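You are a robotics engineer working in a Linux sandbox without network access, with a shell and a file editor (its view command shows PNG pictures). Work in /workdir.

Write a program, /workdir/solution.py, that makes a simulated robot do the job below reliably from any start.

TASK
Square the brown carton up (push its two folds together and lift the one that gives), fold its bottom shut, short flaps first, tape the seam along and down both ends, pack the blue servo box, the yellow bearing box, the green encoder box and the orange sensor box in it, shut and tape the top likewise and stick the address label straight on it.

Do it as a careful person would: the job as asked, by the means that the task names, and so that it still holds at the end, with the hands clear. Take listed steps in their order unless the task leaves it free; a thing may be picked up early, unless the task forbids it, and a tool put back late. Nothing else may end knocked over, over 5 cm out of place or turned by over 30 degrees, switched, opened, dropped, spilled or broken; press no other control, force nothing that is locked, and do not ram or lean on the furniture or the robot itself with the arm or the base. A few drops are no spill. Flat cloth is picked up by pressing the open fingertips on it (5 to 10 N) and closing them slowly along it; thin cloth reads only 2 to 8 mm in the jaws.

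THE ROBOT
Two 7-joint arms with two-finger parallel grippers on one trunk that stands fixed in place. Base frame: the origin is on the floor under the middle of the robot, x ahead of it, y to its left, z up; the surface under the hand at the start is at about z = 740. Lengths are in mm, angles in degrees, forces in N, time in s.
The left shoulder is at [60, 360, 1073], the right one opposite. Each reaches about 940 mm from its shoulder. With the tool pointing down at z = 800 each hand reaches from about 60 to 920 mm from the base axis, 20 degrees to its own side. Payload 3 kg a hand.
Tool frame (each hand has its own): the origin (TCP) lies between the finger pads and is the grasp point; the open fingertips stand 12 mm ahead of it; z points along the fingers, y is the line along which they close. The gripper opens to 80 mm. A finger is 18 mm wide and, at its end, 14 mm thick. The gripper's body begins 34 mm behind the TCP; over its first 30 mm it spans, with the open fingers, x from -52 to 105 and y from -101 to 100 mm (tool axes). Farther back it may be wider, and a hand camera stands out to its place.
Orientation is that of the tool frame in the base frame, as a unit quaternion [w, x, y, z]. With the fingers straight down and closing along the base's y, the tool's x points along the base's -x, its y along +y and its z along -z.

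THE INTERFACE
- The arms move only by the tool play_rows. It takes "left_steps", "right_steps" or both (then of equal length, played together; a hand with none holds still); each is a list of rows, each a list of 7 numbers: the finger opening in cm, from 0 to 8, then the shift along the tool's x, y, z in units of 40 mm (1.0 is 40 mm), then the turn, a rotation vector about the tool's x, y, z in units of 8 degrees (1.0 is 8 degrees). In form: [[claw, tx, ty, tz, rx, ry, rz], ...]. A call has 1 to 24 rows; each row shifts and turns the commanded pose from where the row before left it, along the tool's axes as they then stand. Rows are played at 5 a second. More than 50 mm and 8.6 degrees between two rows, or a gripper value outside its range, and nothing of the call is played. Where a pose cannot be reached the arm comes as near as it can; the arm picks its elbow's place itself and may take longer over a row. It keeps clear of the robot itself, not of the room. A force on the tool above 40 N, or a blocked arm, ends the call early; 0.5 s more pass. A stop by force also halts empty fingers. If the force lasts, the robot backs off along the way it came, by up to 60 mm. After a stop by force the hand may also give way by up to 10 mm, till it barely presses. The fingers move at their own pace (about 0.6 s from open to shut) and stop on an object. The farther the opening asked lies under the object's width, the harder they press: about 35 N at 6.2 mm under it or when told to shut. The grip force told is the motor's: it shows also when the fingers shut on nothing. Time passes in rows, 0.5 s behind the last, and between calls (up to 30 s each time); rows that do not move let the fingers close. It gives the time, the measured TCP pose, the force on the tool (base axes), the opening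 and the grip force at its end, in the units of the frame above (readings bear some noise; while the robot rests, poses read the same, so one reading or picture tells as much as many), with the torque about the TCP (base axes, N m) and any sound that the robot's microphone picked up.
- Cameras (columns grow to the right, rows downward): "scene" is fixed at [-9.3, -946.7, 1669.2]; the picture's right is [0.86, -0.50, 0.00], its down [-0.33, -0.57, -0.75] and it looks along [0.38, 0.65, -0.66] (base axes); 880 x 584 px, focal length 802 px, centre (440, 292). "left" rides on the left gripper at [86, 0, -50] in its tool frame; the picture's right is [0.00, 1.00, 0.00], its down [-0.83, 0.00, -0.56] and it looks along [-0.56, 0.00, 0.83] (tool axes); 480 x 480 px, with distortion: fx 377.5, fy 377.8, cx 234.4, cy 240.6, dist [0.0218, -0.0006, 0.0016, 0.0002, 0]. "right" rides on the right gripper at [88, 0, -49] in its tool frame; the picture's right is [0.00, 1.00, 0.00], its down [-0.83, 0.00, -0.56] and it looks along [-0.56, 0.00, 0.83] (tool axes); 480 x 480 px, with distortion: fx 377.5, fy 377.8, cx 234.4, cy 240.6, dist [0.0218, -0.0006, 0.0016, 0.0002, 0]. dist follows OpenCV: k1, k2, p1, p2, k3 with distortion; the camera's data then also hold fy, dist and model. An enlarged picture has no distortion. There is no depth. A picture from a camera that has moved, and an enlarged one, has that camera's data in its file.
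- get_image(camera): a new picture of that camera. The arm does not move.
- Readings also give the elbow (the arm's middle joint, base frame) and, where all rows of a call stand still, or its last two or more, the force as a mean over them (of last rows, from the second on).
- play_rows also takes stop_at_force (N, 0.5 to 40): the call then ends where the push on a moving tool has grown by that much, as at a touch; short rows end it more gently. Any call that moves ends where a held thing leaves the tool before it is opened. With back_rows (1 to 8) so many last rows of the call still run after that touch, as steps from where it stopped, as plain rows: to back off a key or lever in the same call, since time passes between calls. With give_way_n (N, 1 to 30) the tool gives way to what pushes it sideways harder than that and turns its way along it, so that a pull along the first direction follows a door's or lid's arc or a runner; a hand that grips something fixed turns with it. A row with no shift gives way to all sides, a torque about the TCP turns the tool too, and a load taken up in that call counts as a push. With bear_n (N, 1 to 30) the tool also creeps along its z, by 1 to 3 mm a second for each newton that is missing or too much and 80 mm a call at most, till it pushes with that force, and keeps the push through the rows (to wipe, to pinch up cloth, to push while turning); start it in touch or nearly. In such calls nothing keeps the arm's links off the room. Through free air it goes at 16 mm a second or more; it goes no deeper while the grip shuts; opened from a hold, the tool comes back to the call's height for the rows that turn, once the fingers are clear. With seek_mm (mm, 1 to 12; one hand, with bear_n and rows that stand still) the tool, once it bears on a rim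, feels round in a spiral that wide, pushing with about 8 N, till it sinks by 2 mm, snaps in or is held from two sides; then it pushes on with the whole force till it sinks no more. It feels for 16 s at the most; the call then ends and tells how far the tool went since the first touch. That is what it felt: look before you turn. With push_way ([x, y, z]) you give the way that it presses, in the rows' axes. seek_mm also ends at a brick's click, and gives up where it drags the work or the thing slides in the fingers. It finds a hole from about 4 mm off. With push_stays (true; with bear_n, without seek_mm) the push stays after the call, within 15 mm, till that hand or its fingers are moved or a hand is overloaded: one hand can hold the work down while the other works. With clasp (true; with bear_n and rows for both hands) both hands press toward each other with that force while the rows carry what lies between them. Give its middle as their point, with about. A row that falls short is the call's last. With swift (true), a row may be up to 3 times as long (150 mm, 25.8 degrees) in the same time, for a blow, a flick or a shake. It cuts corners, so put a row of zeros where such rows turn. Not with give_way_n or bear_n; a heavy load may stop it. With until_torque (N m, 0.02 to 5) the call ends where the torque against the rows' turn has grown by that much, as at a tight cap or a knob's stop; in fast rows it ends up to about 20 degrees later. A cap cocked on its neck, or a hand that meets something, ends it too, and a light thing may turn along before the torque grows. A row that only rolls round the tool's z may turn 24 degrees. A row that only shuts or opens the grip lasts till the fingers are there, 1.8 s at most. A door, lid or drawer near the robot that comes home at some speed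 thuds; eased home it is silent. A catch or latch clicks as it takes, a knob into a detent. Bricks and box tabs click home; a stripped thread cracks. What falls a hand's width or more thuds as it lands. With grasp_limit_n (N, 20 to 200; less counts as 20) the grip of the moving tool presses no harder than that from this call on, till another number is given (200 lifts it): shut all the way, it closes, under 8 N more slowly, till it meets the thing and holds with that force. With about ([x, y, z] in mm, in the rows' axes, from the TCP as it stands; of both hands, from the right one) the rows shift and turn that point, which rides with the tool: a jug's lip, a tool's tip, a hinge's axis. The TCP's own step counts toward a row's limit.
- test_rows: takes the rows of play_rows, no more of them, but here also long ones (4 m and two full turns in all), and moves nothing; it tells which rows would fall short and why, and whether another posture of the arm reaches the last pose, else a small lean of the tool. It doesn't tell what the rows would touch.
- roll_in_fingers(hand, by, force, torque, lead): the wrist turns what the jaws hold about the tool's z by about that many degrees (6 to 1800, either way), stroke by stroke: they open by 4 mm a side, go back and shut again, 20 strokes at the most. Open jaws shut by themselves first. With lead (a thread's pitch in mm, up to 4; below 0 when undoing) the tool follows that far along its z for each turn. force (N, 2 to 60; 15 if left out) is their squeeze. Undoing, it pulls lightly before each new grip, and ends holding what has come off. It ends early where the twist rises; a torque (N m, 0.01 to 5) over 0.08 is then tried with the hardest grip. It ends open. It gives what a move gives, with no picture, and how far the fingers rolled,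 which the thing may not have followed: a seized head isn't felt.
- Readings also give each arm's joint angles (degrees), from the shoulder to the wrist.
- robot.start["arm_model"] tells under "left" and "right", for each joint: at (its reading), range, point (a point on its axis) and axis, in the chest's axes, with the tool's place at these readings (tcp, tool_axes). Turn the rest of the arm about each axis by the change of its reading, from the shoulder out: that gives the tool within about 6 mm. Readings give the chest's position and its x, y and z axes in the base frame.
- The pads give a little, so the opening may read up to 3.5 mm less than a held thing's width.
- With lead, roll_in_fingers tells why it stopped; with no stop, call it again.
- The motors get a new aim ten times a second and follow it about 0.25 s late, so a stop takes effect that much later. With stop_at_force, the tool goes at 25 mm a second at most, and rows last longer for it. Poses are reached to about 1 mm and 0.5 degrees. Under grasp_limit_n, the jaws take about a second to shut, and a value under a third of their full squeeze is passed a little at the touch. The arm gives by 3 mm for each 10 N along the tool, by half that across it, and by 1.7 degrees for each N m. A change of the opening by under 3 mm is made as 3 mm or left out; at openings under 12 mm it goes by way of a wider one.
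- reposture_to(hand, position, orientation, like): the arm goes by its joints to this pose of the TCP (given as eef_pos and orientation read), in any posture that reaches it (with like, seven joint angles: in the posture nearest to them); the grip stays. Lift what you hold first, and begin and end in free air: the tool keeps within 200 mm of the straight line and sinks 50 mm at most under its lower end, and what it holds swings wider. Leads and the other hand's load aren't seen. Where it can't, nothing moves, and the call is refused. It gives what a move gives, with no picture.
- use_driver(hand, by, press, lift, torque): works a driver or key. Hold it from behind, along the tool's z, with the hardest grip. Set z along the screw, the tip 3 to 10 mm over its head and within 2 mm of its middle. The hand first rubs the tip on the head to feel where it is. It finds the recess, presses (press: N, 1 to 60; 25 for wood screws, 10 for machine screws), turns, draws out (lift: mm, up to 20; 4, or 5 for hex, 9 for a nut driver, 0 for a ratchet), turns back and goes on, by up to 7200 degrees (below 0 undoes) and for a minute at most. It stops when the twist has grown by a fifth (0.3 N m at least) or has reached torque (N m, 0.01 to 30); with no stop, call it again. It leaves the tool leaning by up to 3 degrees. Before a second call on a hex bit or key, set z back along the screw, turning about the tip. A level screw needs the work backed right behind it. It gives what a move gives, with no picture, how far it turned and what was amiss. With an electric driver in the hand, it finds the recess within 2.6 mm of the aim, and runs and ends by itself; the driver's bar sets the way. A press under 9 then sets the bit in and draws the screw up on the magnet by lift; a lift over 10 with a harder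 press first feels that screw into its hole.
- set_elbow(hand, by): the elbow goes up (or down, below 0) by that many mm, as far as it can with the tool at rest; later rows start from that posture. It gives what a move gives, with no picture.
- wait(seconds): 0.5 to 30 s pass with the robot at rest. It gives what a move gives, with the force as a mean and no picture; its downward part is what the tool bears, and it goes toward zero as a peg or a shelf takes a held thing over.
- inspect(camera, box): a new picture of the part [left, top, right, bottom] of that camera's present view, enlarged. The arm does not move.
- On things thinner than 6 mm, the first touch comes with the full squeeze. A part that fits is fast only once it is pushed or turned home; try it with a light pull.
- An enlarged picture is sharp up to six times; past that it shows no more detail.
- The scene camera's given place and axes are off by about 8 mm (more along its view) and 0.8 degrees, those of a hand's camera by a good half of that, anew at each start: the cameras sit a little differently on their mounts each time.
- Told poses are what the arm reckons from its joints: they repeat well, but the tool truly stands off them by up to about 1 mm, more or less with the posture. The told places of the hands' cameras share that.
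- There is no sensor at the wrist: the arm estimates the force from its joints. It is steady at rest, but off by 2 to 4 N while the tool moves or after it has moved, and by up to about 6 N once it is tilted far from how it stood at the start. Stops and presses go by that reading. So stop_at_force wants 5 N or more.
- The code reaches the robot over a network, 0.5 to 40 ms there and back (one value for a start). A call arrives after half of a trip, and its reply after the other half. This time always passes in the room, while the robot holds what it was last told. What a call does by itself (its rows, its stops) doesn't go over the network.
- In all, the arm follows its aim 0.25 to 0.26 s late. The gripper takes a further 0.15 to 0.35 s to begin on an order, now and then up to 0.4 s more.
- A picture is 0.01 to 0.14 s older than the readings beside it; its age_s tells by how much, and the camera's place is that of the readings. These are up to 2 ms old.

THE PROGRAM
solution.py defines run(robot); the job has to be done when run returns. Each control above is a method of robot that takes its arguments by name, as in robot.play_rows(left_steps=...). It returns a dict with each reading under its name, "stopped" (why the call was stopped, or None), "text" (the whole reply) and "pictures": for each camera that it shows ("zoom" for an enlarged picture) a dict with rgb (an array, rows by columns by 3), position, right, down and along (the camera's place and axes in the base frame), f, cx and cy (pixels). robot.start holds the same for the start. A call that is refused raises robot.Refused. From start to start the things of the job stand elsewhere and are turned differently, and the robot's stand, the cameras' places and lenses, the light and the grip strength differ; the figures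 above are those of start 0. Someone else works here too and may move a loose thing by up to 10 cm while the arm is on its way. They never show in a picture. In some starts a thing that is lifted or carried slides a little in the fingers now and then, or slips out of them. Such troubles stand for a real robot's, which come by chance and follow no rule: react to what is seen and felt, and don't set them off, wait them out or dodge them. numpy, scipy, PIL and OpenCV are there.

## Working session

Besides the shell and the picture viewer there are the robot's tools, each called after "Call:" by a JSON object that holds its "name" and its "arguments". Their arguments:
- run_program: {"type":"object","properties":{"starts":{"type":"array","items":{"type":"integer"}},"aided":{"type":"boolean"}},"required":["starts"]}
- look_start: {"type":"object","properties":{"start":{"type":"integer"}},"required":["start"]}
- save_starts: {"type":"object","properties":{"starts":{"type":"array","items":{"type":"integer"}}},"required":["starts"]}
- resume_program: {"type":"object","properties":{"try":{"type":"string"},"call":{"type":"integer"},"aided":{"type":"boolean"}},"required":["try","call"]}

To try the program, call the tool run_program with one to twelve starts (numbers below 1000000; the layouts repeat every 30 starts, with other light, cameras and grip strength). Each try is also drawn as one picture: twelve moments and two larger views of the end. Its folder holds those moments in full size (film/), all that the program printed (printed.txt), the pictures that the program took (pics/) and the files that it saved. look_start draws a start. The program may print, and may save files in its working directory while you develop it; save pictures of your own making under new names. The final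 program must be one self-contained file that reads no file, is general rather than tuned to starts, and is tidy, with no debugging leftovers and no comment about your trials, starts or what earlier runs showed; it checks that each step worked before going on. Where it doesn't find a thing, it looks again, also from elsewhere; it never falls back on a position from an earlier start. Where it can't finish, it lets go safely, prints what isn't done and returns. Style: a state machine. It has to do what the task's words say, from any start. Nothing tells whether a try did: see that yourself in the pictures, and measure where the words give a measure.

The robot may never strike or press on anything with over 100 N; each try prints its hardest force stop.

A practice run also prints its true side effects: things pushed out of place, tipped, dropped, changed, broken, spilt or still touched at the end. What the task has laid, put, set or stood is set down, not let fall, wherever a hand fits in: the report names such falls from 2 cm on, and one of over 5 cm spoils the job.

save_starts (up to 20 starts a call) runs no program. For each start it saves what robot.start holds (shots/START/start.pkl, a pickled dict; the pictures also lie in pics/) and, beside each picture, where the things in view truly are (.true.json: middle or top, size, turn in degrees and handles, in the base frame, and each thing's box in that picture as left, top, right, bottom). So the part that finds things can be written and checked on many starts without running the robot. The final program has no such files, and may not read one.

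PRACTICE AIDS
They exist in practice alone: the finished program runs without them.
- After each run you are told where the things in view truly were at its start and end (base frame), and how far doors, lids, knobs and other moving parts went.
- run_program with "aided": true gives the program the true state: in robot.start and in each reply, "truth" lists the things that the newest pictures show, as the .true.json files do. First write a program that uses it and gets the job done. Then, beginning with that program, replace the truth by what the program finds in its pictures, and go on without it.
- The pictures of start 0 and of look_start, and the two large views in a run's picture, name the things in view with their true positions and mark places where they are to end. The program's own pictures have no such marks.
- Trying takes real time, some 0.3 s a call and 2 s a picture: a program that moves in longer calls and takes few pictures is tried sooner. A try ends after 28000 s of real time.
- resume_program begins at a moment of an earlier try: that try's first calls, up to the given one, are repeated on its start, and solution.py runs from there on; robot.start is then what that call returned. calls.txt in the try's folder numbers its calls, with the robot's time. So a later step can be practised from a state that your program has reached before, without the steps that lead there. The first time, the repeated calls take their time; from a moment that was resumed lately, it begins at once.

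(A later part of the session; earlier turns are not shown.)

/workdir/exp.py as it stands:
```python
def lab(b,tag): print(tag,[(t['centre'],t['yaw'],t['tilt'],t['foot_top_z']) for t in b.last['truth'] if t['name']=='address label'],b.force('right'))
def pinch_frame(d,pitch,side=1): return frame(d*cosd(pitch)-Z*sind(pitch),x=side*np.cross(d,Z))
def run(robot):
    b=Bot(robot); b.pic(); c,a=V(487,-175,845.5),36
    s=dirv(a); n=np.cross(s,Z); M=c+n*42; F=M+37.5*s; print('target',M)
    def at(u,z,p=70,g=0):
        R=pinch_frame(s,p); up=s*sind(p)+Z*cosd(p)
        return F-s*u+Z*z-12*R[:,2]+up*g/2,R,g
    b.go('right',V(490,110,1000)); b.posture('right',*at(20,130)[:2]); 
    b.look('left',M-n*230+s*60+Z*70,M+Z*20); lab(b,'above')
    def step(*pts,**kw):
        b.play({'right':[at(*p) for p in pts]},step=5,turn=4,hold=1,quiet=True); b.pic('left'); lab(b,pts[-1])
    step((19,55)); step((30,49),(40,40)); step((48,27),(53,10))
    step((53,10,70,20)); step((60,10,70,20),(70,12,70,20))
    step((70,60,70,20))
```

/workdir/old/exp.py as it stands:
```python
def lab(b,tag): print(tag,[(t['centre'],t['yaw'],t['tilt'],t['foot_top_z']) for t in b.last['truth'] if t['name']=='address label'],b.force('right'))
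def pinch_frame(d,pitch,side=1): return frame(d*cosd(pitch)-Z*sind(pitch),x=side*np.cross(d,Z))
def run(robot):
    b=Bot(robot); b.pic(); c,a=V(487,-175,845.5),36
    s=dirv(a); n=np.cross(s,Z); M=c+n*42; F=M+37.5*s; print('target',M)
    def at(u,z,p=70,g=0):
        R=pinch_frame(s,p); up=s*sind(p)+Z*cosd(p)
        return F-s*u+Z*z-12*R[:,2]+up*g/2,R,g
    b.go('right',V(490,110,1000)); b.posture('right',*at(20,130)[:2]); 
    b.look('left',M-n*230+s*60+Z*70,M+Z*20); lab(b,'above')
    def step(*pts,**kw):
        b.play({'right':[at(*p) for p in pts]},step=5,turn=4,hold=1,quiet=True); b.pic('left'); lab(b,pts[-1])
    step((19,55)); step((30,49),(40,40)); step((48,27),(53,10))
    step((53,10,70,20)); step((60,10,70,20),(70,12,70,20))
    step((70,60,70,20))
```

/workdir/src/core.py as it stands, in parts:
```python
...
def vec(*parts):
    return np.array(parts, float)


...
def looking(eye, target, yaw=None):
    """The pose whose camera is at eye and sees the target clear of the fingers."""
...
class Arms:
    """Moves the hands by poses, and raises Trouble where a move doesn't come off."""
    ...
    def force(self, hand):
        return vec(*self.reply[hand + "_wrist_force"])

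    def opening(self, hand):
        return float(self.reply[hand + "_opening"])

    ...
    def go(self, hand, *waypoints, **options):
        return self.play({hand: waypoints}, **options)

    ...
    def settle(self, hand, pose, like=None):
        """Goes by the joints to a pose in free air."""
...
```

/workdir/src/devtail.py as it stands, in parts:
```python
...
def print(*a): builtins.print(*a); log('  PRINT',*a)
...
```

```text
truly, at the end (base frame, mm): brown carton middle [388.0, -135.0, 792.0], turned 39.0 degrees; address label middle [472.0, -238.0, 845.0], turned 129.0 degrees; red tape gun middle [463.0, -529.0, 769.0], turned 13.0 degrees; green hose plug middle [406.0, 492.0, 756.0], turned 0.0 degrees; blue hose plug middle [365.0, 492.0, 756.0], turned 0.0 degrees; red hose plug middle [447.0, 492.0, 756.0], turned 0.0 degrees; yellow hose plug middle [324.0, 492.0, 756.0], turned 0.0 degrees; brown carton left top flap middle [384.0, -243.0, 838.0], turned to 91.3 degrees (shut 90.0, open 0.0); brown carton back top flap middle [466.0, -230.0, 843.0], turned to 90.2 degrees (shut 90.0, open 0.0); hose board middle [380.0, 720.0, 744.0], turned -90.0 degrees; brown carton left wall middle [352.0, -269.0, 792.0], turned to 89.1 degrees (shut 90.0, open 0.0); brown carton back wall middle [492.0, -262.0, 792.0], turned to 90.9 degrees (shut 90.0, open 0.0); air test panel middle [563.0, 720.0, 761.0], turned -90.0 degrees; brown carton front top flap middle [413.0, -167.0, 843.0], turned to 90.3 degrees (shut 90.0, open 0.0)
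truly, parts that move: brown carton back top flap turns from 90 (shut) to 0 (open) degrees: 0 at the start, -93.6 to 90.4 on the way, 90.2 at the end; brown carton right top flap turns from 90 (shut) to 0 (open) degrees: -0 at the start, -0 to 153.7 on the way, 91.3 at the end; brown carton back wall turns from 90 (shut) to 0 (open) degrees: 178 at the start, 45 to 178 on the way, 90.9 at the end; brown carton right wall turns from 90 (shut) to 0 (open) degrees: 2 at the start, 2 to 135 on the way, 89.1 at the end; brown carton front top flap turns from 90 (shut) to 0 (open) degrees: 0 at the start, -93.7 to 90.4 on the way, 90.3 at the end; brown carton left top flap turns from 90 (shut) to 0 (open) degrees: 0 at the start, 0 to 153.5 on the way, 91.3 at the end; brown carton left bottom flap turns from 90 (shut) to 0 (open) degrees: 0 at the start, 0 to 151.4 on the way, 89.7 at the end; brown carton left wall turns from 90 (shut) to 0 (open) degrees: 2 at the start, 2 to 135 on the way, 89.1 at the end
The carton is packed, taped and labelled.

start 139: the program ran to its end; ended at 1164 s after 558 calls; force stops 0; side effects: none; picture: runs/088_start139/film.png
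truly, at the start (base frame, mm): blue servo box middle [452.0, 161.0, 769.0], turned -107.0 degrees; brown carton inside top [336.0, -177.0, 823.0], turned -79.0 degrees; yellow bearing box middle [425.0, 70.0, 763.0], turned -107.0 degrees; green encoder box middle [370.0, 185.0, 766.0], turned -107.0 degrees; orange sensor box middle [343.0, 94.0, 767.0], turned -107.0 degrees; address label middle [583.0, 136.0, 815.0], turned -98.0 degrees; label feeder middle [628.0, 130.0, 777.0], turned -98.0 degrees; brown carton back top flap middle [500.0, -308.0, 751.0], turned to 0.0 degrees (shut 90.0, open 0.0); brown carton back wall middle [411.0, -326.0, 751.0], turned to 178.0 degrees (shut 90.0, open 0.0); brown carton right top flap middle [502.0, -338.0, 745.0], turned to -0.0 degrees (shut 90.0, open 0.0); brown carton right wall middle [417.0, -355.0, 745.0], turned to 2.0 degrees (shut 90.0, open 0.0); brown carton back bottom flap middle [321.0, -343.0, 751.0], turned to 0.0 degrees (shut 90.0, open 0.0); picking board middle [393.0, 131.0, 744.0], turned -107.0 degrees; brown carton right bottom flap middle [331.0, -372.0, 745.0], turned to -0.0 degrees (shut 90.0, open 0.0); brown carton front top flap middle [469.0, -151.0, 742.0], turned to 0.0 degrees (shut 90.0, open 0.0); brown carton left top flap middle [460.0, -122.0, 748.0], turned to 0.0 degrees (shut 90.0, open 0.0)
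truly, at the end (base frame, mm): brown carton middle [387.0, -132.0, 792.0], turned 39.0 degrees; address label middle [474.0, -240.0, 845.0], turned 130.0 degrees; red tape gun middle [452.0, -517.0, 769.0], turned -7.0 degrees; green hose plug middle [406.0, 492.0, 756.0], turned 0.0 degrees; blue hose plug middle [365.0, 492.0, 756.0], turned 0.0 degrees; red hose plug middle [447.0, 492.0, 756.0], turned 0.0 degrees; yellow hose plug middle [324.0, 492.0, 756.0], turned 0.0 degrees; brown carton left top flap middle [384.0, -239.0, 837.0], turned to 93.4 degrees (shut 90.0, open 0.0); brown carton back top flap middle [466.0, -226.0, 843.0], turned to 90.3 degrees (shut 90.0, open 0.0); hose board middle [380.0, 720.0, 744.0], turned -90.0 degrees; brown carton left wall middle [352.0, -265.0, 792.0], turned to 89.2 degrees (shut 90.0, open 0.0); brown carton back wall middle [491.0, -258.0, 792.0], turned to 90.8 degrees (shut 90.0, open 0.0); air test panel middle [563.0, 720.0, 761.0], turned -90.0 degrees
truly, parts that move: brown carton back top flap turns from 90 (shut) to 0 (open) degrees: 0 at the start, -94.2 to 90.4 on the way, 90.3 at the end; brown carton back wall turns from 90 (shut) to 0 (open) degrees: 178 at the start, 45 to 178 on the way, 90.8 at the end; brown carton right top flap turns from 90 (shut) to 0 (open) degrees: -0 at the start, -0 to 152.3 on the way, 91.8 at the end; brown carton right wall turns from 90 (shut) to 0 (open) degrees: 2 at the start, 2 to 135 on the way, 89.2 at the end; brown carton back bottom flap turns from 90 (shut) to 0 (open) degrees: 0 at the start, -0.1 to 90.4 on the way, 90 at the end; brown carton right bottom flap turns from 90 (shut) to 0 (open) degrees: -0 at the start, -0 to 153.4 on the way, 89.7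 at the end; brown carton front top flap turns from 90 (shut) to 0 (open) degrees: 0 at the start, -94 to 90.5 on the way, 90.4 at the end; brown carton left top flap turns from 90 (shut) to 0 (open) degrees: 0 at the start, 0 to 156.9 on the way, 93.4 at the end
The carton is packed, taped and labelled.

start 140: the program ran to its end; ended at 1176 s after 558 calls; force stops 0; side effects: none; picture: runs/088_start140/film.png
truly, at the start (base frame, mm): blue servo box middle [430.0, 193.0, 769.0], turned -87.0 degrees; brown carton inside top [380.0, -154.0, 823.0], turned -63.0 degrees; yellow bearing box middle [436.0, 98.0, 763.0], turned -87.0 degrees; green encoder box middle [344.0, 188.0, 766.0], turned -87.0 degrees; orange sensor box middle [350.0, 93.0, 767.0], turned -87.0 degrees; address label middle [547.0, 147.0, 815.0], turned -123.0 degrees; brown carton back top flap middle [573.0, -235.0, 751.0], turned to 0.0 degrees (shut 90.0, open 0.0); brown carton back wall middle [491.0, -276.0, 751.0], turned to 178.0 degrees (shut 90.0, open 0.0); brown carton right top flap middle [583.0, -264.0, 745.0], turned to -0.0 degrees (shut 90.0, open 0.0); brown carton right wall middle [505.0, -303.0, 745.0], turned to 2.0 degrees (shut 90.0, open 0.0); brown carton front top flap middle [501.0, -92.0, 742.0], turned to 0.0 degrees (shut 90.0, open 0.0); brown carton left top flap middle [484.0, -67.0, 748.0], turned to 0.0 degrees (shut 90.0, open 0.0); carton leaflet middle [758.0, -236.0, 873.0], turned -85.0 degrees; label feeder middle [585.0, 122.0, 777.0], turned -123.0 degrees; brown carton left wall middle [406.0, -107.0, 748.0], turned to 2.0 degrees (shut 90.0, open 0.0); brown carton back bottom flap middle [410.0, -317.0,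 751.0], turned to 0.0 degrees (shut 90.0, open 0.0)
truly, at the end (base frame, mm): brown carton middle [388.0, -132.0, 792.0], turned 39.0 degrees; address label middle [473.0, -237.0, 845.0], turned 130.0 degrees; red tape gun middle [453.0, -516.0, 769.0], turned -8.0 degrees; green hose plug middle [406.0, 492.0, 756.0], turned 0.0 degrees; blue hose plug middle [365.0, 492.0, 756.0], turned 0.0 degrees; red hose plug middle [447.0, 492.0, 756.0], turned 0.0 degrees; yellow hose plug middle [324.0, 492.0, 756.0], turned 0.0 degrees; brown carton left top flap middle [385.0, -240.0, 836.0], turned to 93.8 degrees (shut 90.0, open 0.0); brown carton back top flap middle [467.0, -227.0, 843.0], turned to 90.2 degrees (shut 90.0, open 0.0); hose board middle [380.0, 720.0, 744.0], turned -90.0 degrees; brown carton left wall middle [353.0, -266.0, 792.0], turned to 89.1 degrees (shut 90.0, open 0.0); brown carton back wall middle [493.0, -258.0, 792.0], turned to 90.9 degrees (shut 90.0, open 0.0); air test panel middle [563.0, 720.0, 761.0], turned -90.0 degrees
truly, parts that move: brown carton back top flap turns from 90 (shut) to 0 (open) degrees: 0 at the start, -93.9 to 90.3 on the way, 90.2 at the end; brown carton back wall turns from 90 (shut) to 0 (open) degrees: 178 at the start, 45 to 178 on the way, 90.9 at the end; brown carton right top flap turns from 90 (shut) to 0 (open) degrees: -0 at the start, -0 to 149.4 on the way, 90.6 at the end; brown carton right wall turns from 90 (shut) to 0 (open) degrees: 2 at the start, 2 to 135 on the way, 89.1 at the end; brown carton front top flap turns from 90 (shut) to 0 (open) degrees: 0 at the start, -93.8 to 90.4 on the way, 90.3 at the end; brown carton left top flap turns from 90 (shut) to 0 (open) degrees: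 0 at the start, 0 to 157.8 on the way, 93.8 at the end; brown carton left wall turns from 90 (shut) to 0 (open) degrees: 2 at the start, 2 to 135 on the way, 89.1 at the end; brown carton back bottom flap turns from 90 (shut) to 0 (open) degrees: 0 at the start, -0.1 to 90.3 on the way, 90 at the end
The carton is packed, taped and labelled.

start 141: the program ran to its end; ended at 1238 s after 593 calls; force stops 0; side effects: none; picture: runs/088_start141/film.png
truly, at the start (base frame, mm): blue servo box middle [424.0, 182.0, 769.0], turned -83.0 degrees; brown carton inside top [371.0, -152.0, 823.0], turned -65.0 degrees; yellow bearing box middle [436.0, 88.0, 763.0], turned -83.0 degrees; green encoder box middle [338.0, 172.0, 766.0], turned -83.0 degrees; orange sensor box middle [350.0, 77.0, 767.0], turned -83.0 degrees; address label middle [578.0, 136.0, 815.0], turned -91.0 degrees; carton leaflet middle [741.0, -174.0, 873.0], turned -77.0 degrees; label feeder middle [624.0, 136.0, 777.0], turned -91.0 degrees; brown carton back top flap middle [562.0, -240.0, 751.0], turned to 0.0 degrees (shut 90.0, open 0.0); brown carton back wall middle [479.0, -278.0, 751.0], turned to 178.0 degrees (shut 90.0, open 0.0); brown carton right wall middle [492.0, -305.0, 745.0], turned to 2.0 degrees (shut 90.0, open 0.0); brown carton front top flap middle [494.0, -94.0, 742.0], turned to 0.0 degrees (shut 90.0, open 0.0); brown carton left top flap middle [478.0, -69.0, 748.0], turned to 0.0 degrees (shut 90.0, open 0.0); brown carton back bottom flap middle [396.0, -316.0, 751.0], turned to 0.0 degrees (shut 90.0, open 0.0); brown carton right bottom flap middle [412.0, -342.0, 745.0], turned to -0.0 degrees (shut 90.0, open 0.0); brown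 carton left wall middle [399.0, -106.0, 748.0], turned to 2.0 degrees (shut 90.0, open 0.0)
truly, at the end (base frame, mm): brown carton middle [387.0, -133.0, 792.0], turned 39.0 degrees; address label middle [475.0, -242.0, 845.0], turned 129.0 degrees; red tape gun middle [450.0, -526.0, 769.0], turned 15.0 degrees; brown carton left top flap middle [384.0, -241.0, 839.0], turned to 90.5 degrees (shut 90.0, open 0.0); brown carton back top flap middle [466.0, -228.0, 843.0], turned to 90.2 degrees (shut 90.0, open 0.0); hose board middle [380.0, 720.0, 744.0], turned -90.0 degrees; brown carton left wall middle [353.0, -267.0, 792.0], turned to 89.5 degrees (shut 90.0, open 0.0); brown carton back wall middle [491.0, -259.0, 792.0], turned to 90.5 degrees (shut 90.0, open 0.0); air test panel middle [563.0, 720.0, 761.0], turned -90.0 degrees
truly, parts that move: brown carton back top flap turns from 90 (shut) to 0 (open) degrees: 0 at the start, -94.1 to 90.3 on the way, 90.2 at the end; brown carton back wall turns from 90 (shut) to 0 (open) degrees: 178 at the start, 45 to 178 on the way, 90.5 at the end; brown carton right wall turns from 90 (shut) to 0 (open) degrees: 2 at the start, 2 to 135 on the way, 89.5 at the end; brown carton front top flap turns from 90 (shut) to 0 (open) degrees: 0 at the start, -93.8 to 90.3 on the way, 90.3 at the end; brown carton left top flap turns from 90 (shut) to 0 (open) degrees: 0 at the start, 0 to 152.5 on the way, 90.5 at the end; brown carton back bottom flap turns from 90 (shut) to 0 (open) degrees: 0 at the start, 0 to 90.4 on the way, 90 at the end; brown carton right bottom flap turns from 90 (shut) to 0 (open) degrees: -0 at the start, -0 to 153.7 on the way, 89.7 at the end; brown carton left wall turns from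 90 (shut) to 0 (open) degrees: 2 at the start, 2 to 135 on the way, 89.5 at the end
pick_box: it is no longer where it was seen
The carton is packed, taped and labelled.

start 142: the program ran to its end; ended at 1175 s after 558 calls; force stops 0; side effects: none; picture: runs/088_start142/film.png
truly, at the start (base frame, mm): brown carton middle [487.0, -153.0, 742.0], turned -114.0 degrees; blue servo box middle [430.0, 195.0, 769.0], turned -84.0 degrees; brown carton inside top [446.0, -135.0, 823.0], turned -114.0 degrees; yellow bearing box middle [440.0, 100.0, 763.0], turned -84.0 degrees; green encoder box middle [345.0, 186.0, 766.0], turned -84.0 degrees; orange sensor box middle [355.0, 91.0, 767.0], turned -84.0 degrees; address label middle [525.0, 99.0, 815.0], turned -93.0 degrees; label feeder middle [570.0, 97.0, 777.0], turned -93.0 degrees; brown carton left top flap middle [579.0, -160.0, 748.0], turned to 0.0 degrees (shut 90.0, open 0.0); brown carton front top flap middle [571.0, -190.0, 742.0], turned to 0.0 degrees (shut 90.0, open 0.0); carton leaflet middle [773.0, -215.0, 873.0], turned -92.0 degrees; brown carton back top flap middle [507.0, -336.0, 751.0], turned to 0.0 degrees (shut 90.0, open 0.0); brown carton left wall middle [499.0, -125.0, 748.0], turned to 2.0 degrees (shut 90.0, open 0.0); brown carton back wall middle [423.0, -300.0, 751.0], turned to 178.0 degrees (shut 90.0, open 0.0); brown carton left bottom flap middle [419.0, -90.0, 748.0], turned to 0.0 degrees (shut 90.0, open 0.0); brown carton front bottom flap middle [403.0, -116.0, 742.0], turned to 0.0 degrees (shut 90.0, open 0.0)
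truly, at the end (base frame, mm): brown carton middle [387.0, -133.0, 792.0], turned 40.0 degrees; address label middle [479.0, -236.0, 845.0], turned 131.0 degrees; red tape gun middle [454.0, -557.0, 769.0], turned -2.0 degrees; brown carton left top flap middle [387.0, -241.0, 839.0], turned to 90.0 degrees (shut 90.0, open 0.0); brown carton back top flap middle [468.0, -226.0, 843.0], turned to 90.2 degrees (shut 90.0, open 0.0); brown carton left wall middle [356.0, -268.0, 792.0], turned to 89.3 degrees (shut 90.0, open 0.0); brown carton back wall middle [495.0, -257.0, 792.0], turned to 90.7 degrees (shut 90.0, open 0.0)
truly, parts that move: brown carton left top flap turns from 90 (shut) to 0 (open) degrees: 0 at the start, 0 to 151.6 on the way, 90 at the end; brown carton front top flap turns from 90 (shut) to 0 (open) degrees: 0 at the start, -94 to 90.3 on the way, 90.3 at the end; brown carton back top flap turns from 90 (shut) to 0 (open) degrees: 0 at the start, -94.4 to 90.3 on the way, 90.2 at the end; brown carton left wall turns from 90 (shut) to 0 (open) degrees: 2 at the start, 2 to 135 on the way, 89.3 at the end; brown carton back wall turns from 90 (shut) to 0 (open) degrees: 178 at the start, 45 to 178 on the way, 90.7 at the end; brown carton left bottom flap turns from 90 (shut) to 0 (open) degrees: 0 at the start, 0 to 151.3 on the way, 89.7 at the end; brown carton front bottom flap turns from 90 (shut) to 0 (open) degrees: 0 at the start, 0 to 90.4 on the way, 90 at the end; brown carton back bottom flap turns from 90 (shut) to 0 (open) degrees: 0 at the start, -0.1 to 90.3 on the way, 90 at the end
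The carton is packed, taped and labelled.

start 143: the program ran to its end; ended at 1186 s after 558 calls; force stops 0; side effects: none; picture: runs/088_start143/film.png
truly, at the start (base frame, mm): blue servo box middle [420.0, 179.0, 769.0], turned -84.0 degrees; brown carton inside top [424.0, -122.0, 823.0], turned -96.0 degrees; yellow bearing box middle [431.0, 85.0, 763.0], turned -84.0 degrees; green encoder box middle [335.0, 170.0, 766.0], turned -84.0 degrees; orange sensor box middle [345.0, 76.0, 767.0], turned -84.0 degrees; address label middle [517.0, 116.0, 815.0], turned -96.0 degrees; label feeder middle [563.0, 111.0, 777.0], turned -96.0 degrees; brown carton back top flap middle [544.0, -294.0, 751.0], turned to 0.0 degrees (shut 90.0, open 0.0); brown carton back wall middle [453.0, -285.0, 751.0], turned to 178.0 degrees (shut 90.0, open 0.0); brown carton right top flap middle [537.0, -324.0, 745.0], turned to -0.0 degrees (shut 90.0, open 0.0); brown carton front top flap middle [560.0, -135.0, 742.0], turned to 0.0 degrees (shut 90.0, open 0.0); carton leaflet middle [745.0, -212.0, 873.0], turned -89.0 degrees; brown carton right wall middle [450.0, -315.0, 745.0], turned to 2.0 degrees (shut 90.0, open 0.0); brown carton left top flap middle [559.0, -105.0, 748.0], turned to 0.0 degrees (shut 90.0, open 0.0); brown carton left wall middle [472.0, -96.0, 748.0], turned to 2.0 degrees (shut 90.0, open 0.0); brown carton back bottom flap middle [362.0, -276.0, 751.0], turned to 0.0 degrees (shut 90.0, open 0.0)
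truly, at the end (base frame, mm): brown carton middle [389.0, -135.0, 792.0], turned 40.0 degrees; address label middle [477.0, -240.0, 845.0], turned 132.0 degrees; red tape gun middle [458.0, -519.0, 769.0], turned 2.0 degrees; green hose plug middle [406.0, 492.0, 756.0], turned 0.0 degrees; blue hose plug middle [365.0, 492.0, 756.0], turned 0.0 degrees; red hose plug middle [447.0, 492.0, 756.0], turned 0.0 degrees; yellow hose plug middle [324.0, 492.0, 756.0], turned 0.0 degrees; brown carton left top flap middle [388.0, -242.0, 837.0], turned to 92.9 degrees (shut 90.0, open 0.0); brown carton back top flap middle [469.0, -228.0, 843.0], turned to 90.2 degrees (shut 90.0, open 0.0); hose board middle [380.0, 720.0, 744.0], turned -90.0 degrees; brown carton left wall middle [357.0, -269.0, 792.0], turned to 89.3 degrees (shut 90.0, open 0.0); brown carton back wall middle [496.0, -259.0, 792.0], turned to 90.7 degrees (shut 90.0, open 0.0); air test panel middle [563.0, 720.0, 761.0], turned -90.0 degrees
truly, parts that move: brown carton back top flap turns from 90 (shut) to 0 (open) degrees: 0 at the start, -94 to 90.4 on the way, 90.2 at the end; brown carton back wall turns from 90 (shut) to 0 (open) degrees: 178 at the start, 45 to 178 on the way, 90.7 at the end; brown carton right top flap turns from 90 (shut) to 0 (open) degrees: -0 at the start, -0.2 to 149.2 on the way, 90.7 at the end; brown carton front top flap turns from 90 (shut) to 0 (open) degrees: 0 at the start, -93.8 to 90.4 on the way, 90.3 at the end; brown carton right wall turns from 90 (shut) to 0 (open) degrees: 2 at the start, 2 to 135 on the way, 89.3 at the end; brown carton left top flap turns from 90 (shut) to 0 (open) degrees: 0 at the start, 0 to 156.2 on the way, 92.9 at the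 end; brown carton left wall turns from 90 (shut) to 0 (open) degrees: 2 at the start, 2 to 135 on the way, 89.3 at the end; brown carton back bottom flap turns from 90 (shut) to 0 (open) degrees: 0 at the start, -0.2 to 90.3 on the way, 90 at the end
The carton is packed, taped and labelled.
```

```bash
cd /workdir && cat ends.py && python3 ends.py 088 132 6 && ls runs/088_start132 runs/088_start132/pics | head -100 | tr '\n' ' '; tail -75 runs/088_start132/calls.txt | cut -c1-220
```

```text
# ends.py RUN [first count]: per try, the hand cameras' views of bottom tape, packed boxes, top tape and label
import sys,glob,json,cv2,numpy as np,re
rows=[]
ds=sorted(glob.glob('runs/'+sys.argv[1]+'*'),key=lambda d:int(d.split('start')[-1]))
if len(sys.argv)>2: ds=ds[int(sys.argv[2]):][:int(sys.argv[3])]
S=250
for d in ds:
    P=[(f[:-5]+'.png',json.load(open(f))) for f in sorted(glob.glob(d+'/pics/*.json'),key=lambda f:int(f.split('/')[-1].split('_')[0])) if 'true' not in f]
    def last(hand,pos,r=45):
        c=[f for f,j in P if hand in f.split('/')[-1] and np.linalg.norm(np.array(j['position'][:2])-pos[:2])<r and abs(j['position'][2]-pos[2])<4]
        return c[-1] if c else None
    a=np.radians(40); u=np.array([np.cos(a),np.sin(a),0]); v=np.array([-u[1],u[0],0]); c=np.array([440,-200,0.])
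    fs=[last(h,c+e*(215*u+110*v)+[0,0,z],60) for z in(1161,1082.5) for h,e in(('left',1),('right',-1))]
    fs.insert(2,last('right',np.array([520,-270,1122.5]),125)); fs.append(P[-1][0])
    ims=[cv2.resize(cv2.imread(f)[20:380,60:420],(S,S),interpolation=cv2.INTER_AREA) if f else np.zeros((S,S,3),np.uint8) for f in fs]
    r=np.hstack(ims); cv2.putText(r,d.split('start')[-1],(4,20),0,.7,(0,255,255),2); rows.append(r)
cv2.imwrite('m.png',np.vstack(rows))
522 1105.2 s get_image
523 1107.5 s wait
524 1108.2 s play_rows
525 1109.0 s reposture_to
526 1109.9 s play_rows
527 1111.0 s play_rows
528 1113.5 s reposture_to
529 1116.5 s reposture_to
530 1119.0 s play_rows
531 1121.8 s reposture_to
532 1122.8 s play_rows
533 1122.8 s get_image
534 1122.8 s get_image
535 1126.9 s reposture_to
536 1130.1 s reposture_to
537 1131.0 s play_rows
538 1131.0 s get_image
539 1132.3 s reposture_to
540 1133.2 s play_rows
541 1133.2 s get_image
542 1134.5 s reposture_to
543 1135.4 s play_rows
544 1135.4 s get_image
545 1136.9 s reposture_to
546 1137.8 s play_rows
547 1137.8 s get_image
548 1138.8 s reposture_to
549 1141.2 s reposture_to
550 1142.8 s play_rows
551 1142.8 s get_image
552 1144.1 s reposture_to
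553 1145.0 s play_rows
554 1145.0 s get_image
555 1150.8 s play_rows
556 1152.3 s play_rows
557 1153.6 s play_rows
558 1158.1 s play_rows
559 1159.2 s play_rows
560 1159.2 s get_image
561 1163.8 s play_rows
562 1164.8 s reposture_to
563 1166.3 s play_rows
564 1170.6 s play_rows
565 1172.2 s play_rows
566 1176.6 s play_rows
567 1178.5 s play_rows
568 1180.8 s play_rows
569 1181.5 s play_rows
570 1183.2 s play_rows
571 1185.2 s play_rows
572 1185.9 s play_rows
573 1187.4 s play_rows
574 1189.5 s play_rows
575 1190.3 s play_rows
576 1191.4 s play_rows
577 1196.4 s reposture_to
578 1198.5 s play_rows
579 1201.4 s reposture_to
580 1202.3 s play_rows
581 1202.3 s get_image
582 1202.3 s get_image
583 1206.4 s reposture_to
584 1209.6 s reposture_to
585 1210.5 s play_rows
586 1210.5 s get_image
587 1211.9 s reposture_to
588 1212.8 s play_rows
589 1212.8 s get_image
590 1215.3 s wait
591 1216.0 s play_rows
592 1216.7 s reposture_to
593 1217.4 s play_rows
594 1219.4 s reposture_to
595 1220.1 s reposture_to
596 1220.8 s reposture_toTraceback (most recent call last):
  File "/workdir/ends.py", line 17, in <module>
    cv2.imwrite('m.png',np.vstack(rows))
                        ~~~~~~~~~^^^^^^
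    return _nx.concatenate(arrs, 0, dtype=dtype, casting=casting)
           ~~~~~~~~~~~~~~~^^^^^^^^^^^^^^^^^^^^^^^^^^^^^^^^^^^^^^^
ValueError: need at least one array to concatenate
```

```bash
cd /workdir && python3 ends.py 088 0 6 && cp m.png m0.png && python3 ends.py 088 6 6 && cp m.png m1.png; ls runs/088_start132/pics | grep png | sort -n | tail -16 | tr '\n' ' '; sed -n 505,523p runs/088_start132/calls.txt
```

```text
568_right.png 571_right.png 577_right.png 589_left.png 590_right.png 594_right.png 597_right.png 600_right.png 603_right.png 607_right.png 610_right.png 616_right.png 638_left.png 639_right.png 643_right.png 646_right.png 505 1082.9 s play_rows
506 1082.9 s get_image
507 1084.4 s reposture_to
508 1085.3 s play_rows
509 1085.3 s get_image
510 1086.3 s reposture_to
511 1087.9 s reposture_to
512 1088.8 s play_rows
513 1088.8 s get_image
514 1090.1 s reposture_to
515 1091.0 s play_rows
516 1091.0 s get_image
517 1096.6 s play_rows
518 1098.1 s play_rows
519 1099.6 s play_rows
520 1104.1 s play_rows
521 1105.2 s play_rows
522 1105.2 s get_image
523 1107.5 s wait
```

View /workdir/m0.png

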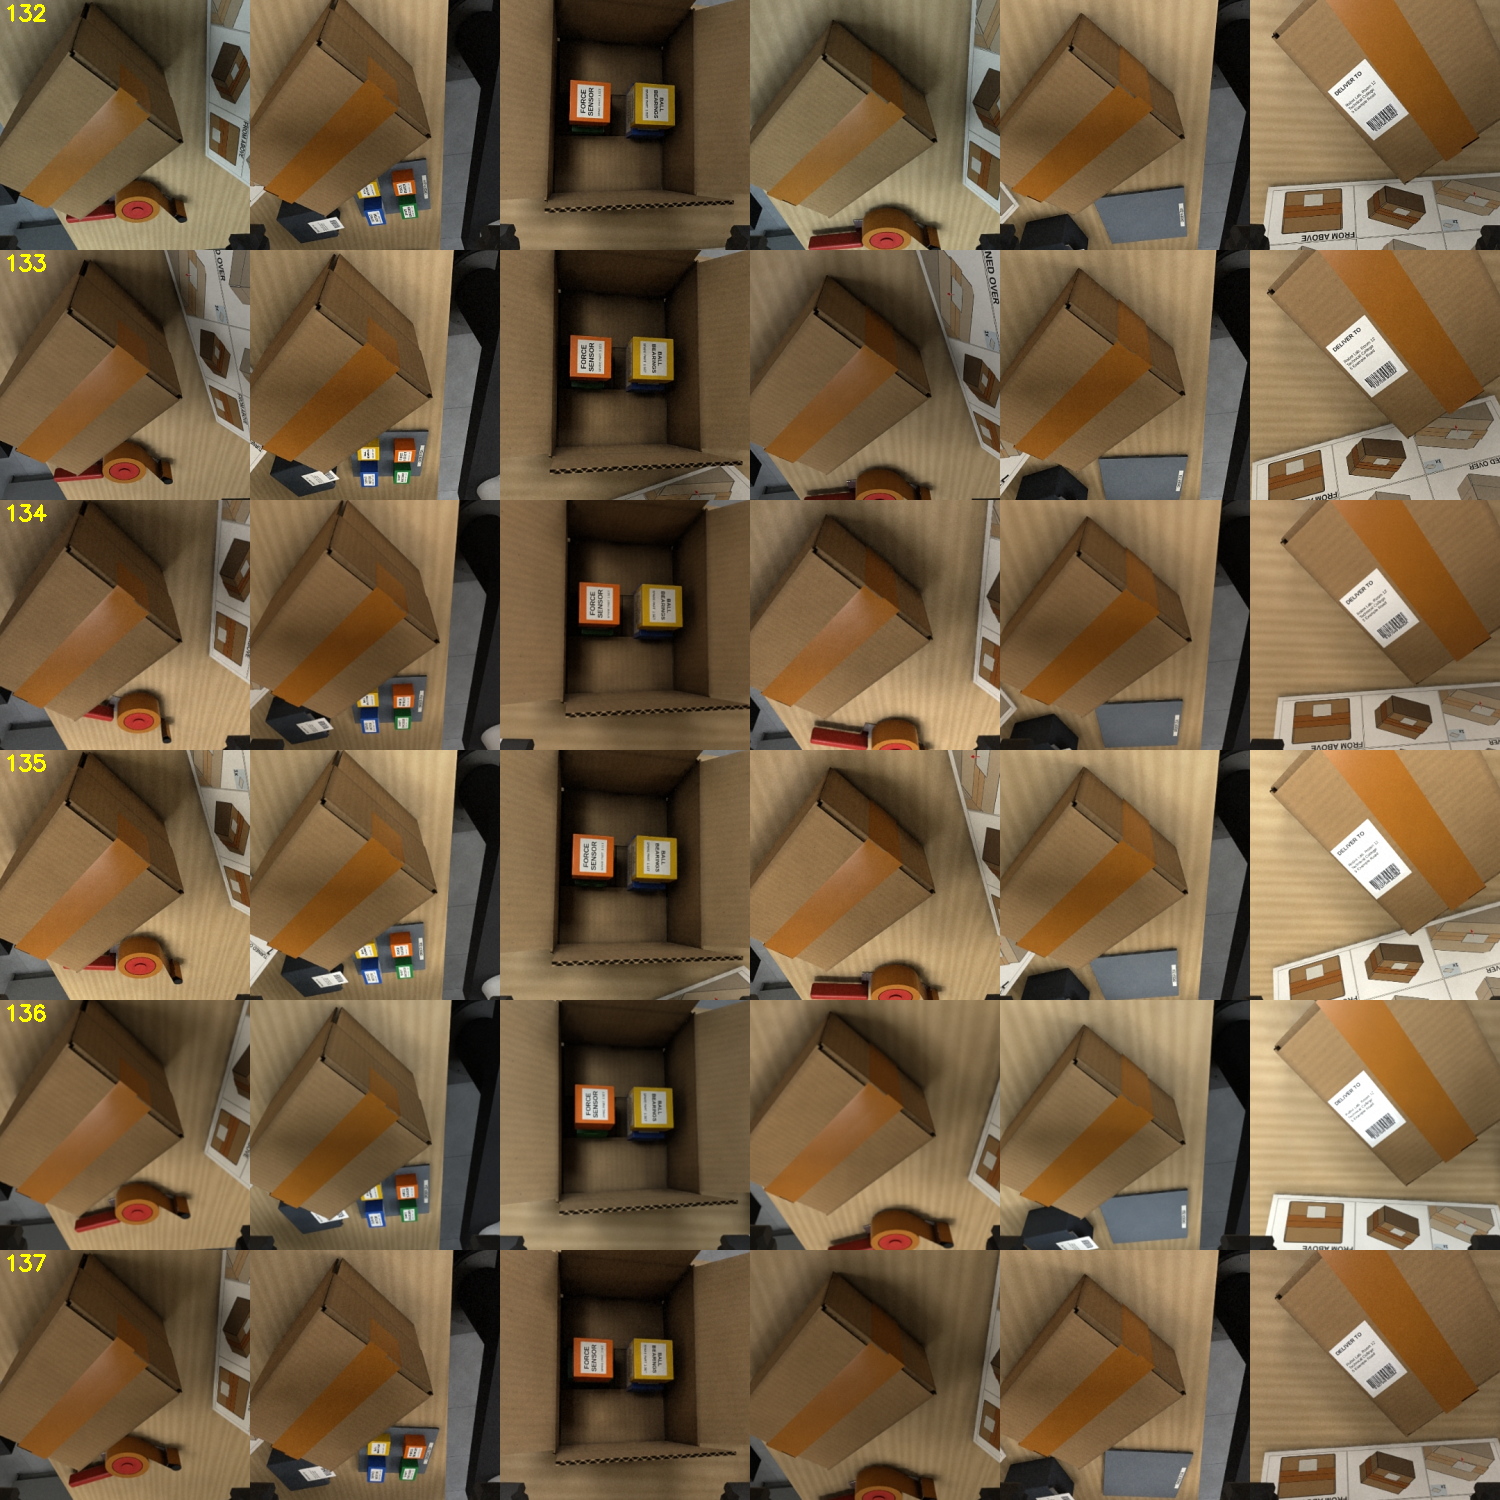

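View /workdir/m1.png

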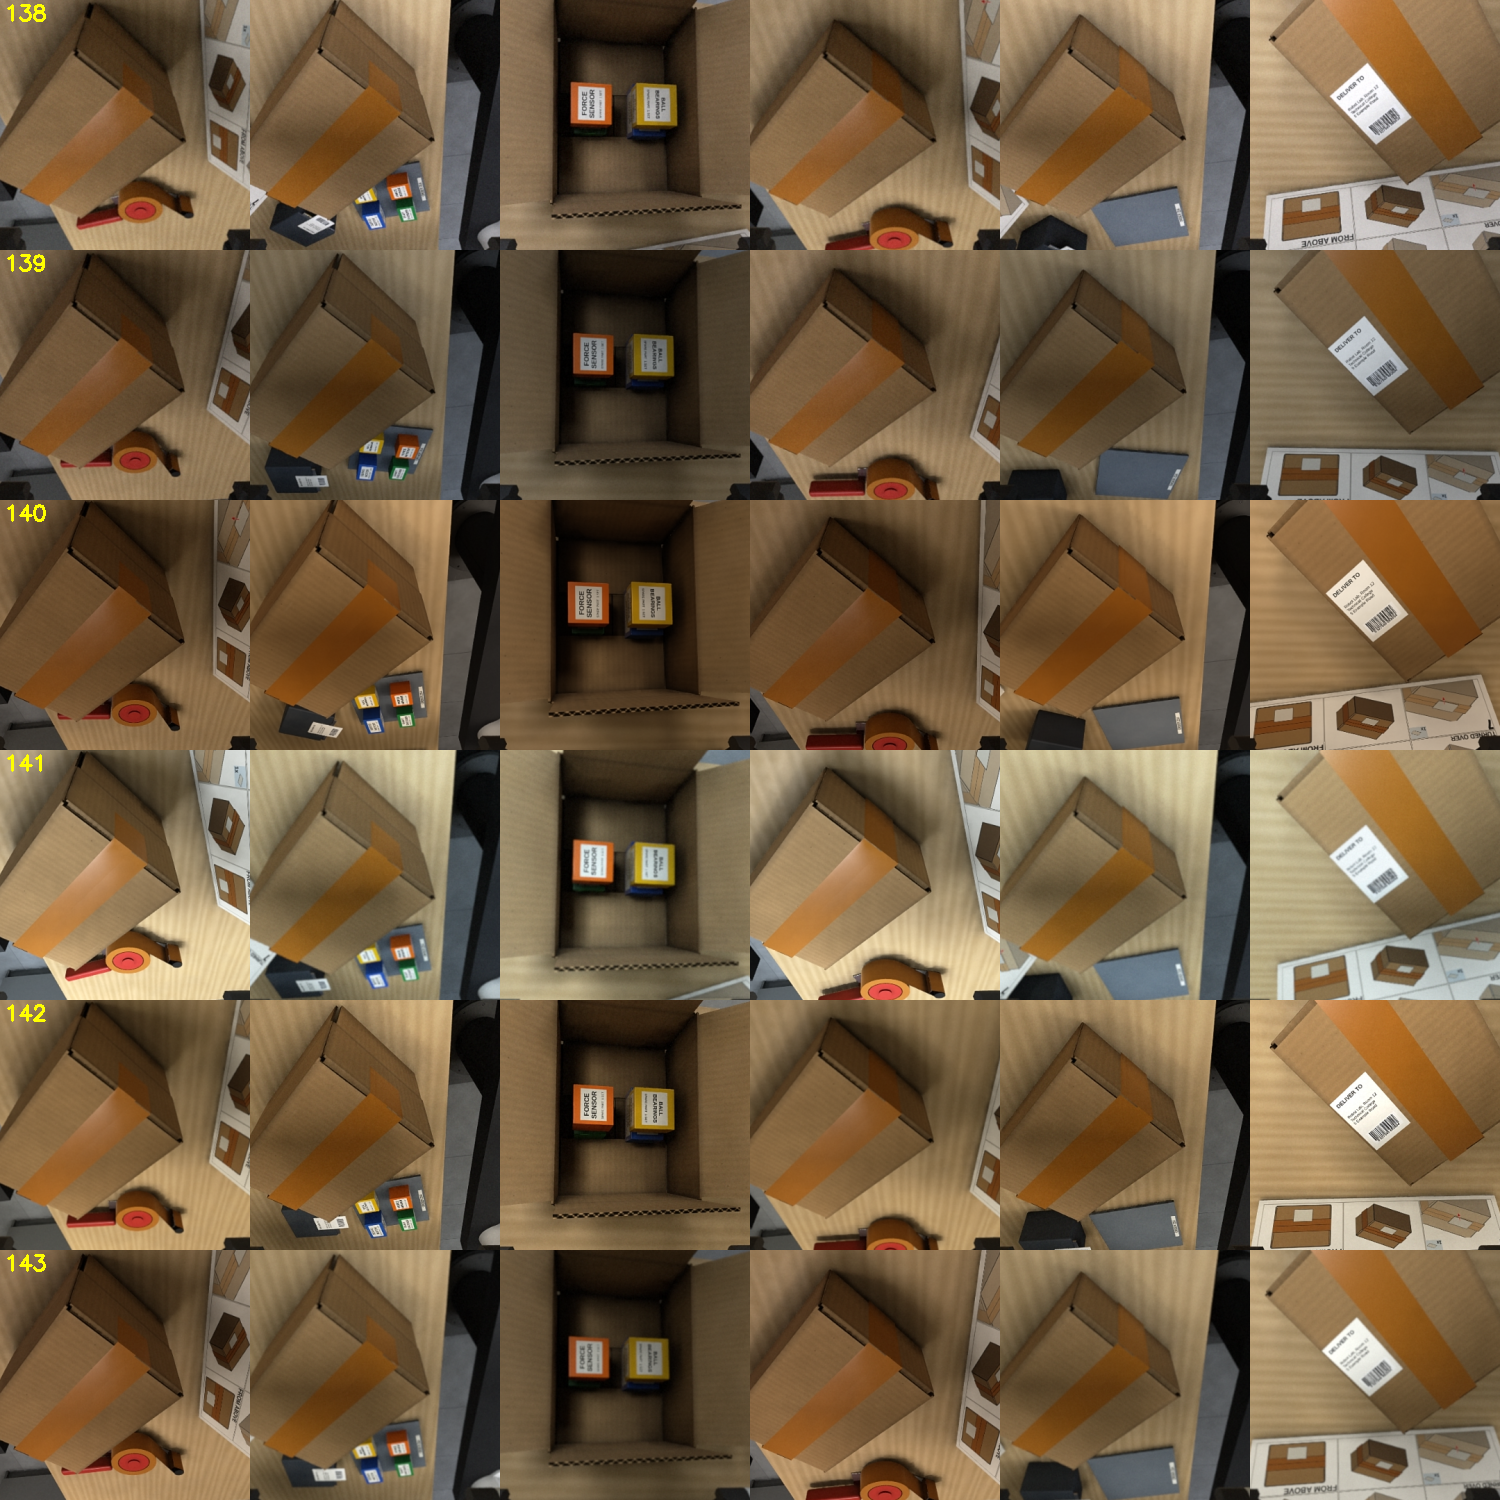

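```bash
cd /workdir && python3 - <<'E'
import cv2,numpy as np,glob
fs=['runs/088_start132/pics/%s_right.png'%n for n in (568,571,577,607,610,616)]
ims=[cv2.imread(f) for f in fs]
cv2.imwrite('m.png',np.vstack([np.hstack(ims[:3]),np.hstack(ims[3:])]))
E
```

```text
(no output)
```

View /workdir/m.png

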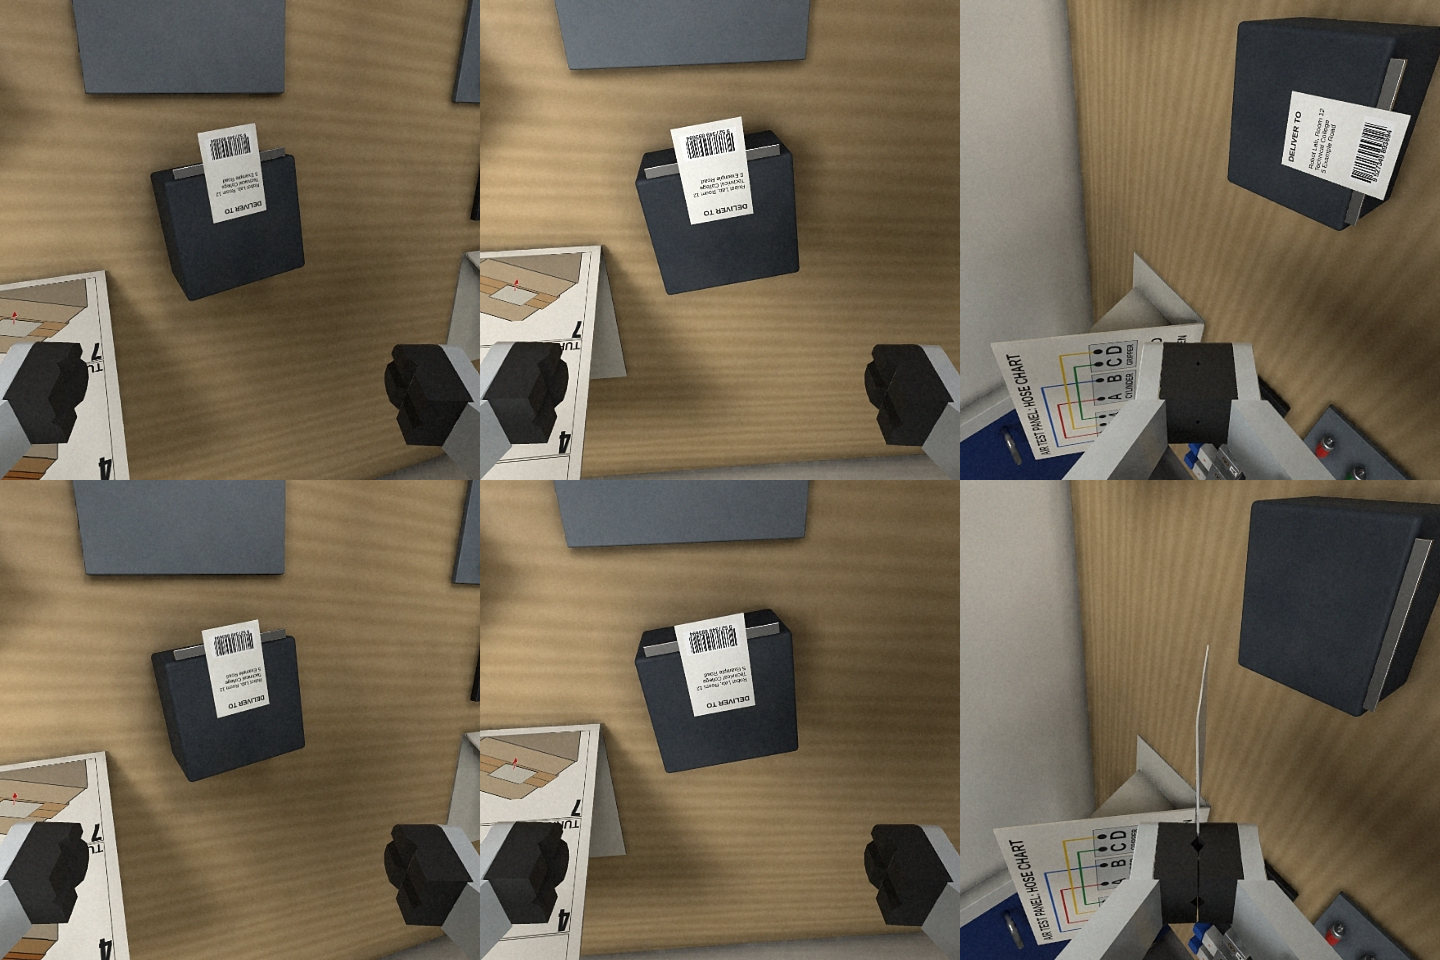

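```bash
cd /workdir && grep -n -A12 "def take_label" old/job_079.py | tail -9; grep -n -A8 "p, r = self.at_label(label" old/job_079.py; cat src/devhead.py | head -60; cat src/exp.py; cat rs.py
```

```text
686-        eyes = (vec(-40, -110, 300), vec(-100, -20, 265))
687-        label = find_label([self.look("right", spot + eye, spot, 0) for eye in eyes], spot, 130)
688-        if label is None:
689-            raise Trouble("the label is not to be seen")
690-        ahead = way(label.heading)
691-        p, r = self.at_label(label.centre - ahead * 19 + Z * 6, ahead, 42)
692-        back = -r[:, 2]
693-        arms.go("right", (vec(450, -50, 1080), down(90)), (p + back * 60 + Z * 100, r, 40), (p + back * 40, r))
694-        arms.go("right", (p, r), step=10, rest=1)
691:        p, r = self.at_label(label.centre - ahead * 19 + Z * 6, ahead, 42)
692-        back = -r[:, 2]
693-        arms.go("right", (vec(450, -50, 1080), down(90)), (p + back * 60 + Z * 100, r, 40), (p + back * 40, r))
694-        arms.go("right", (p, r), step=10, rest=1)
695-        arms.grip("right", 0)
696-        self.holding = "label"
697-        arms.go("right", (p + back * 10 + Z * 15, r), (p + back * 25 + Z * 40, r), (p + back * 40 + Z * 60, r), step=5)
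698-        arms.go("right", (at_height(p + back * 40, 1000), r))
699-        return "stick_label"
# ======== DEV overlay (logging, dumps) ========
import builtins, pickle, time, traceback
np.set_printoptions(precision=1,suppress=True,linewidth=200)
def log(*a):
    with open('log.txt','a') as f: builtins.print(*a,file=f)
DEV=dict(n=0,tag='',truth={},calls=0,verbose=True)
def note_truth(r):
    if r.get('truth'):
        DEV['truth']={t['name'].replace('brown carton ',''):t for t in r['truth']}
def flapstate():
    t=DEV['truth']
    return ' '.join(''.join(w[0] for w in n.split())+'=%g'%t[n]['now'] for n in sorted(t) if 'now' in t[n] and abs(t[n]['now'])>.5)
_play,_settle,_grip=Arms.play,Arms.settle,Arms.grip
def _line(s,hs,what):
    note_truth(s.reply)
    for k in s.reply:
        if 'joints allow' not in k and not k.startswith(('left_','right_','chest','hardest')) and k not in('clock','stopped','text','pictures','truth','stops so far'): log('  ??',k,str(s.reply[k])[:200])
    if s.reply['stopped']: log('  stopped:',s.reply['stopped'][:200])
    fr=traceback.extract_stack()[:-2]
    who=[f for f in fr if f.name not in('go','both','shift','play','<lambda>')][-1]
    for h in hs:
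        p,R=s.pose(h)
        log('%.1f'%s.reply['clock'],'%s:%d'%(who.name,who.lineno),what+h[0],np.round(s.aim[h][0]).astype(int),'e',p-s.aim[h][0],'F',s.force(h),'op',s.opening(h),*(['gf',s.reply[h+'_gripper_force']] if what=='G' else []),'q',np.round(s.reply[h+'_joint angles']).astype(int).tolist())
def play(s,paths,*a,**k):
    try: return _play(s,paths,*a,**k)
    finally: _line(s,paths,'')
def settle(s,h,*a,**k):
    try: return _settle(s,h,*a,**k)
    finally: _line(s,[h],'S')
def grip(s,h,*a,**k):
    try: return _grip(s,h,*a,**k)
    finally: _line(s,[h],'G')
def picture(s,hand):
    r=s.robot.get_image(camera=hand); pic=r['pictures'][hand]; note_truth(r)
    DEV['n']+=1
    meta={k:v for k,v in pic.items() if k!='rgb'}
    with open('v%03d.pkl'%DEV['n'],'wb') as f:
        pickle.dump(dict(meta=meta,png=cv2.imencode('.png',pic['rgb'])[1].tobytes(),hand=hand,tag=DEV['tag'],truth=r.get('truth'),pose=s.pose(hand),opening=s.opening(hand),other=s.pose([h for h in HANDS if h!=hand][0])),f)
    return pic
Arms.play,Arms.settle,Arms.grip,Arms.picture=play,settle,grip,picture

class Counting:
    def __init__(s,robot): s.robot=robot; s.start=robot.start; s.Refused=robot.Refused
    def __getattr__(s,name):
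        f=getattr(s.robot,name)
        def call(**k):
            try: r=f(**k)
            except s.robot.Refused as e: log('  REFUSED',name,str(e)[:200]); raise
            DEV['calls']+=1
            if 'left_eef_pos' in r: DEV['moved']=DEV['calls']
            return r
        return call
def experiment(job,state):
    job.gun_away=True; job.holding=None; state='look_for_gun'; seq=[]
    while state!='tape' and len(seq)<14:
        seq.append(state); state=job.step(state)
        if state=='survey': state='look_for_gun'
    print('SEQ',seq)
    if state=='tape': job.step('return_gun')
    job.step('recover')
# rs.py run k [STOP_AT] [FORCE_STATE]: build a dev solution that resumes at state #k of a run
import sys,glob,pickle,base64,os,subprocess
d=glob.glob('/workdir/runs/'+sys.argv[1]+'*')[0]; raw=open(d+'/state%03d.pkl'%int(sys.argv[2]),'rb').read(); st=pickle.loads(raw)
subprocess.run(['/workdir/mk.sh',os.environ.get('MK','dev')])
with open('/workdir/solution.py','a') as f:
    f.write('\nRESUME=%r\n'%base64.b64encode(raw).decode())
    if len(sys.argv)>3 and sys.argv[3]: f.write('STOP_AT=%r\n'%sys.argv[3])
    if len(sys.argv)>4: f.write('FORCE_STATE=%r\n'%sys.argv[4])
print('try',os.path.basename(d),'call',st['call'],st['state'])
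```

```bash
cd /workdir && cat > exp_label.py <<'E'

def run(robot):
    arms=Arms(robot); p,r=arms.aim['right']; back=-r[:,2]; print('at',p,arms.opening('right'))
    arms.jaws['right']=56
    target=p+vec(10,0,-10)
    arms.settle('left',looking(target+vec(-30,200,130),target))
    ims=[]
    def snap(t):
        z=robot.inspect(camera='left',box=[160,100,320,260])['pictures']['zoom']['rgb']; z=cv2.resize(np.ascontiguousarray(z[...,::-1]),(380,380))
        cv2.putText(z,t,(4,24),0,.8,(0,255,255),2); ims.append(z)
    snap('open')
    MODE
    snap('shut %.1f'%arms.opening('right')); print(arms.force('right'))
    for b,z in((4,6),(10,15),(25,40),(40,60)):
        arms.go('right',(p+back*b+Z*z,r),step=5); snap('peel %d %.1f'%(z,arms.opening('right')))
    while len(ims)%4: ims.append(ims[0]*0)
    cv2.imwrite('side.png',np.vstack([np.hstack(ims[i:i+4]) for i in range(0,len(ims),4)]))
E
cat src/core.py > solution.py; sed "s/MODE/arms.grip('right',0)/" exp_label.py >> solution.py; python3 -m py_compile solution.py
```

```text
(no output)
```

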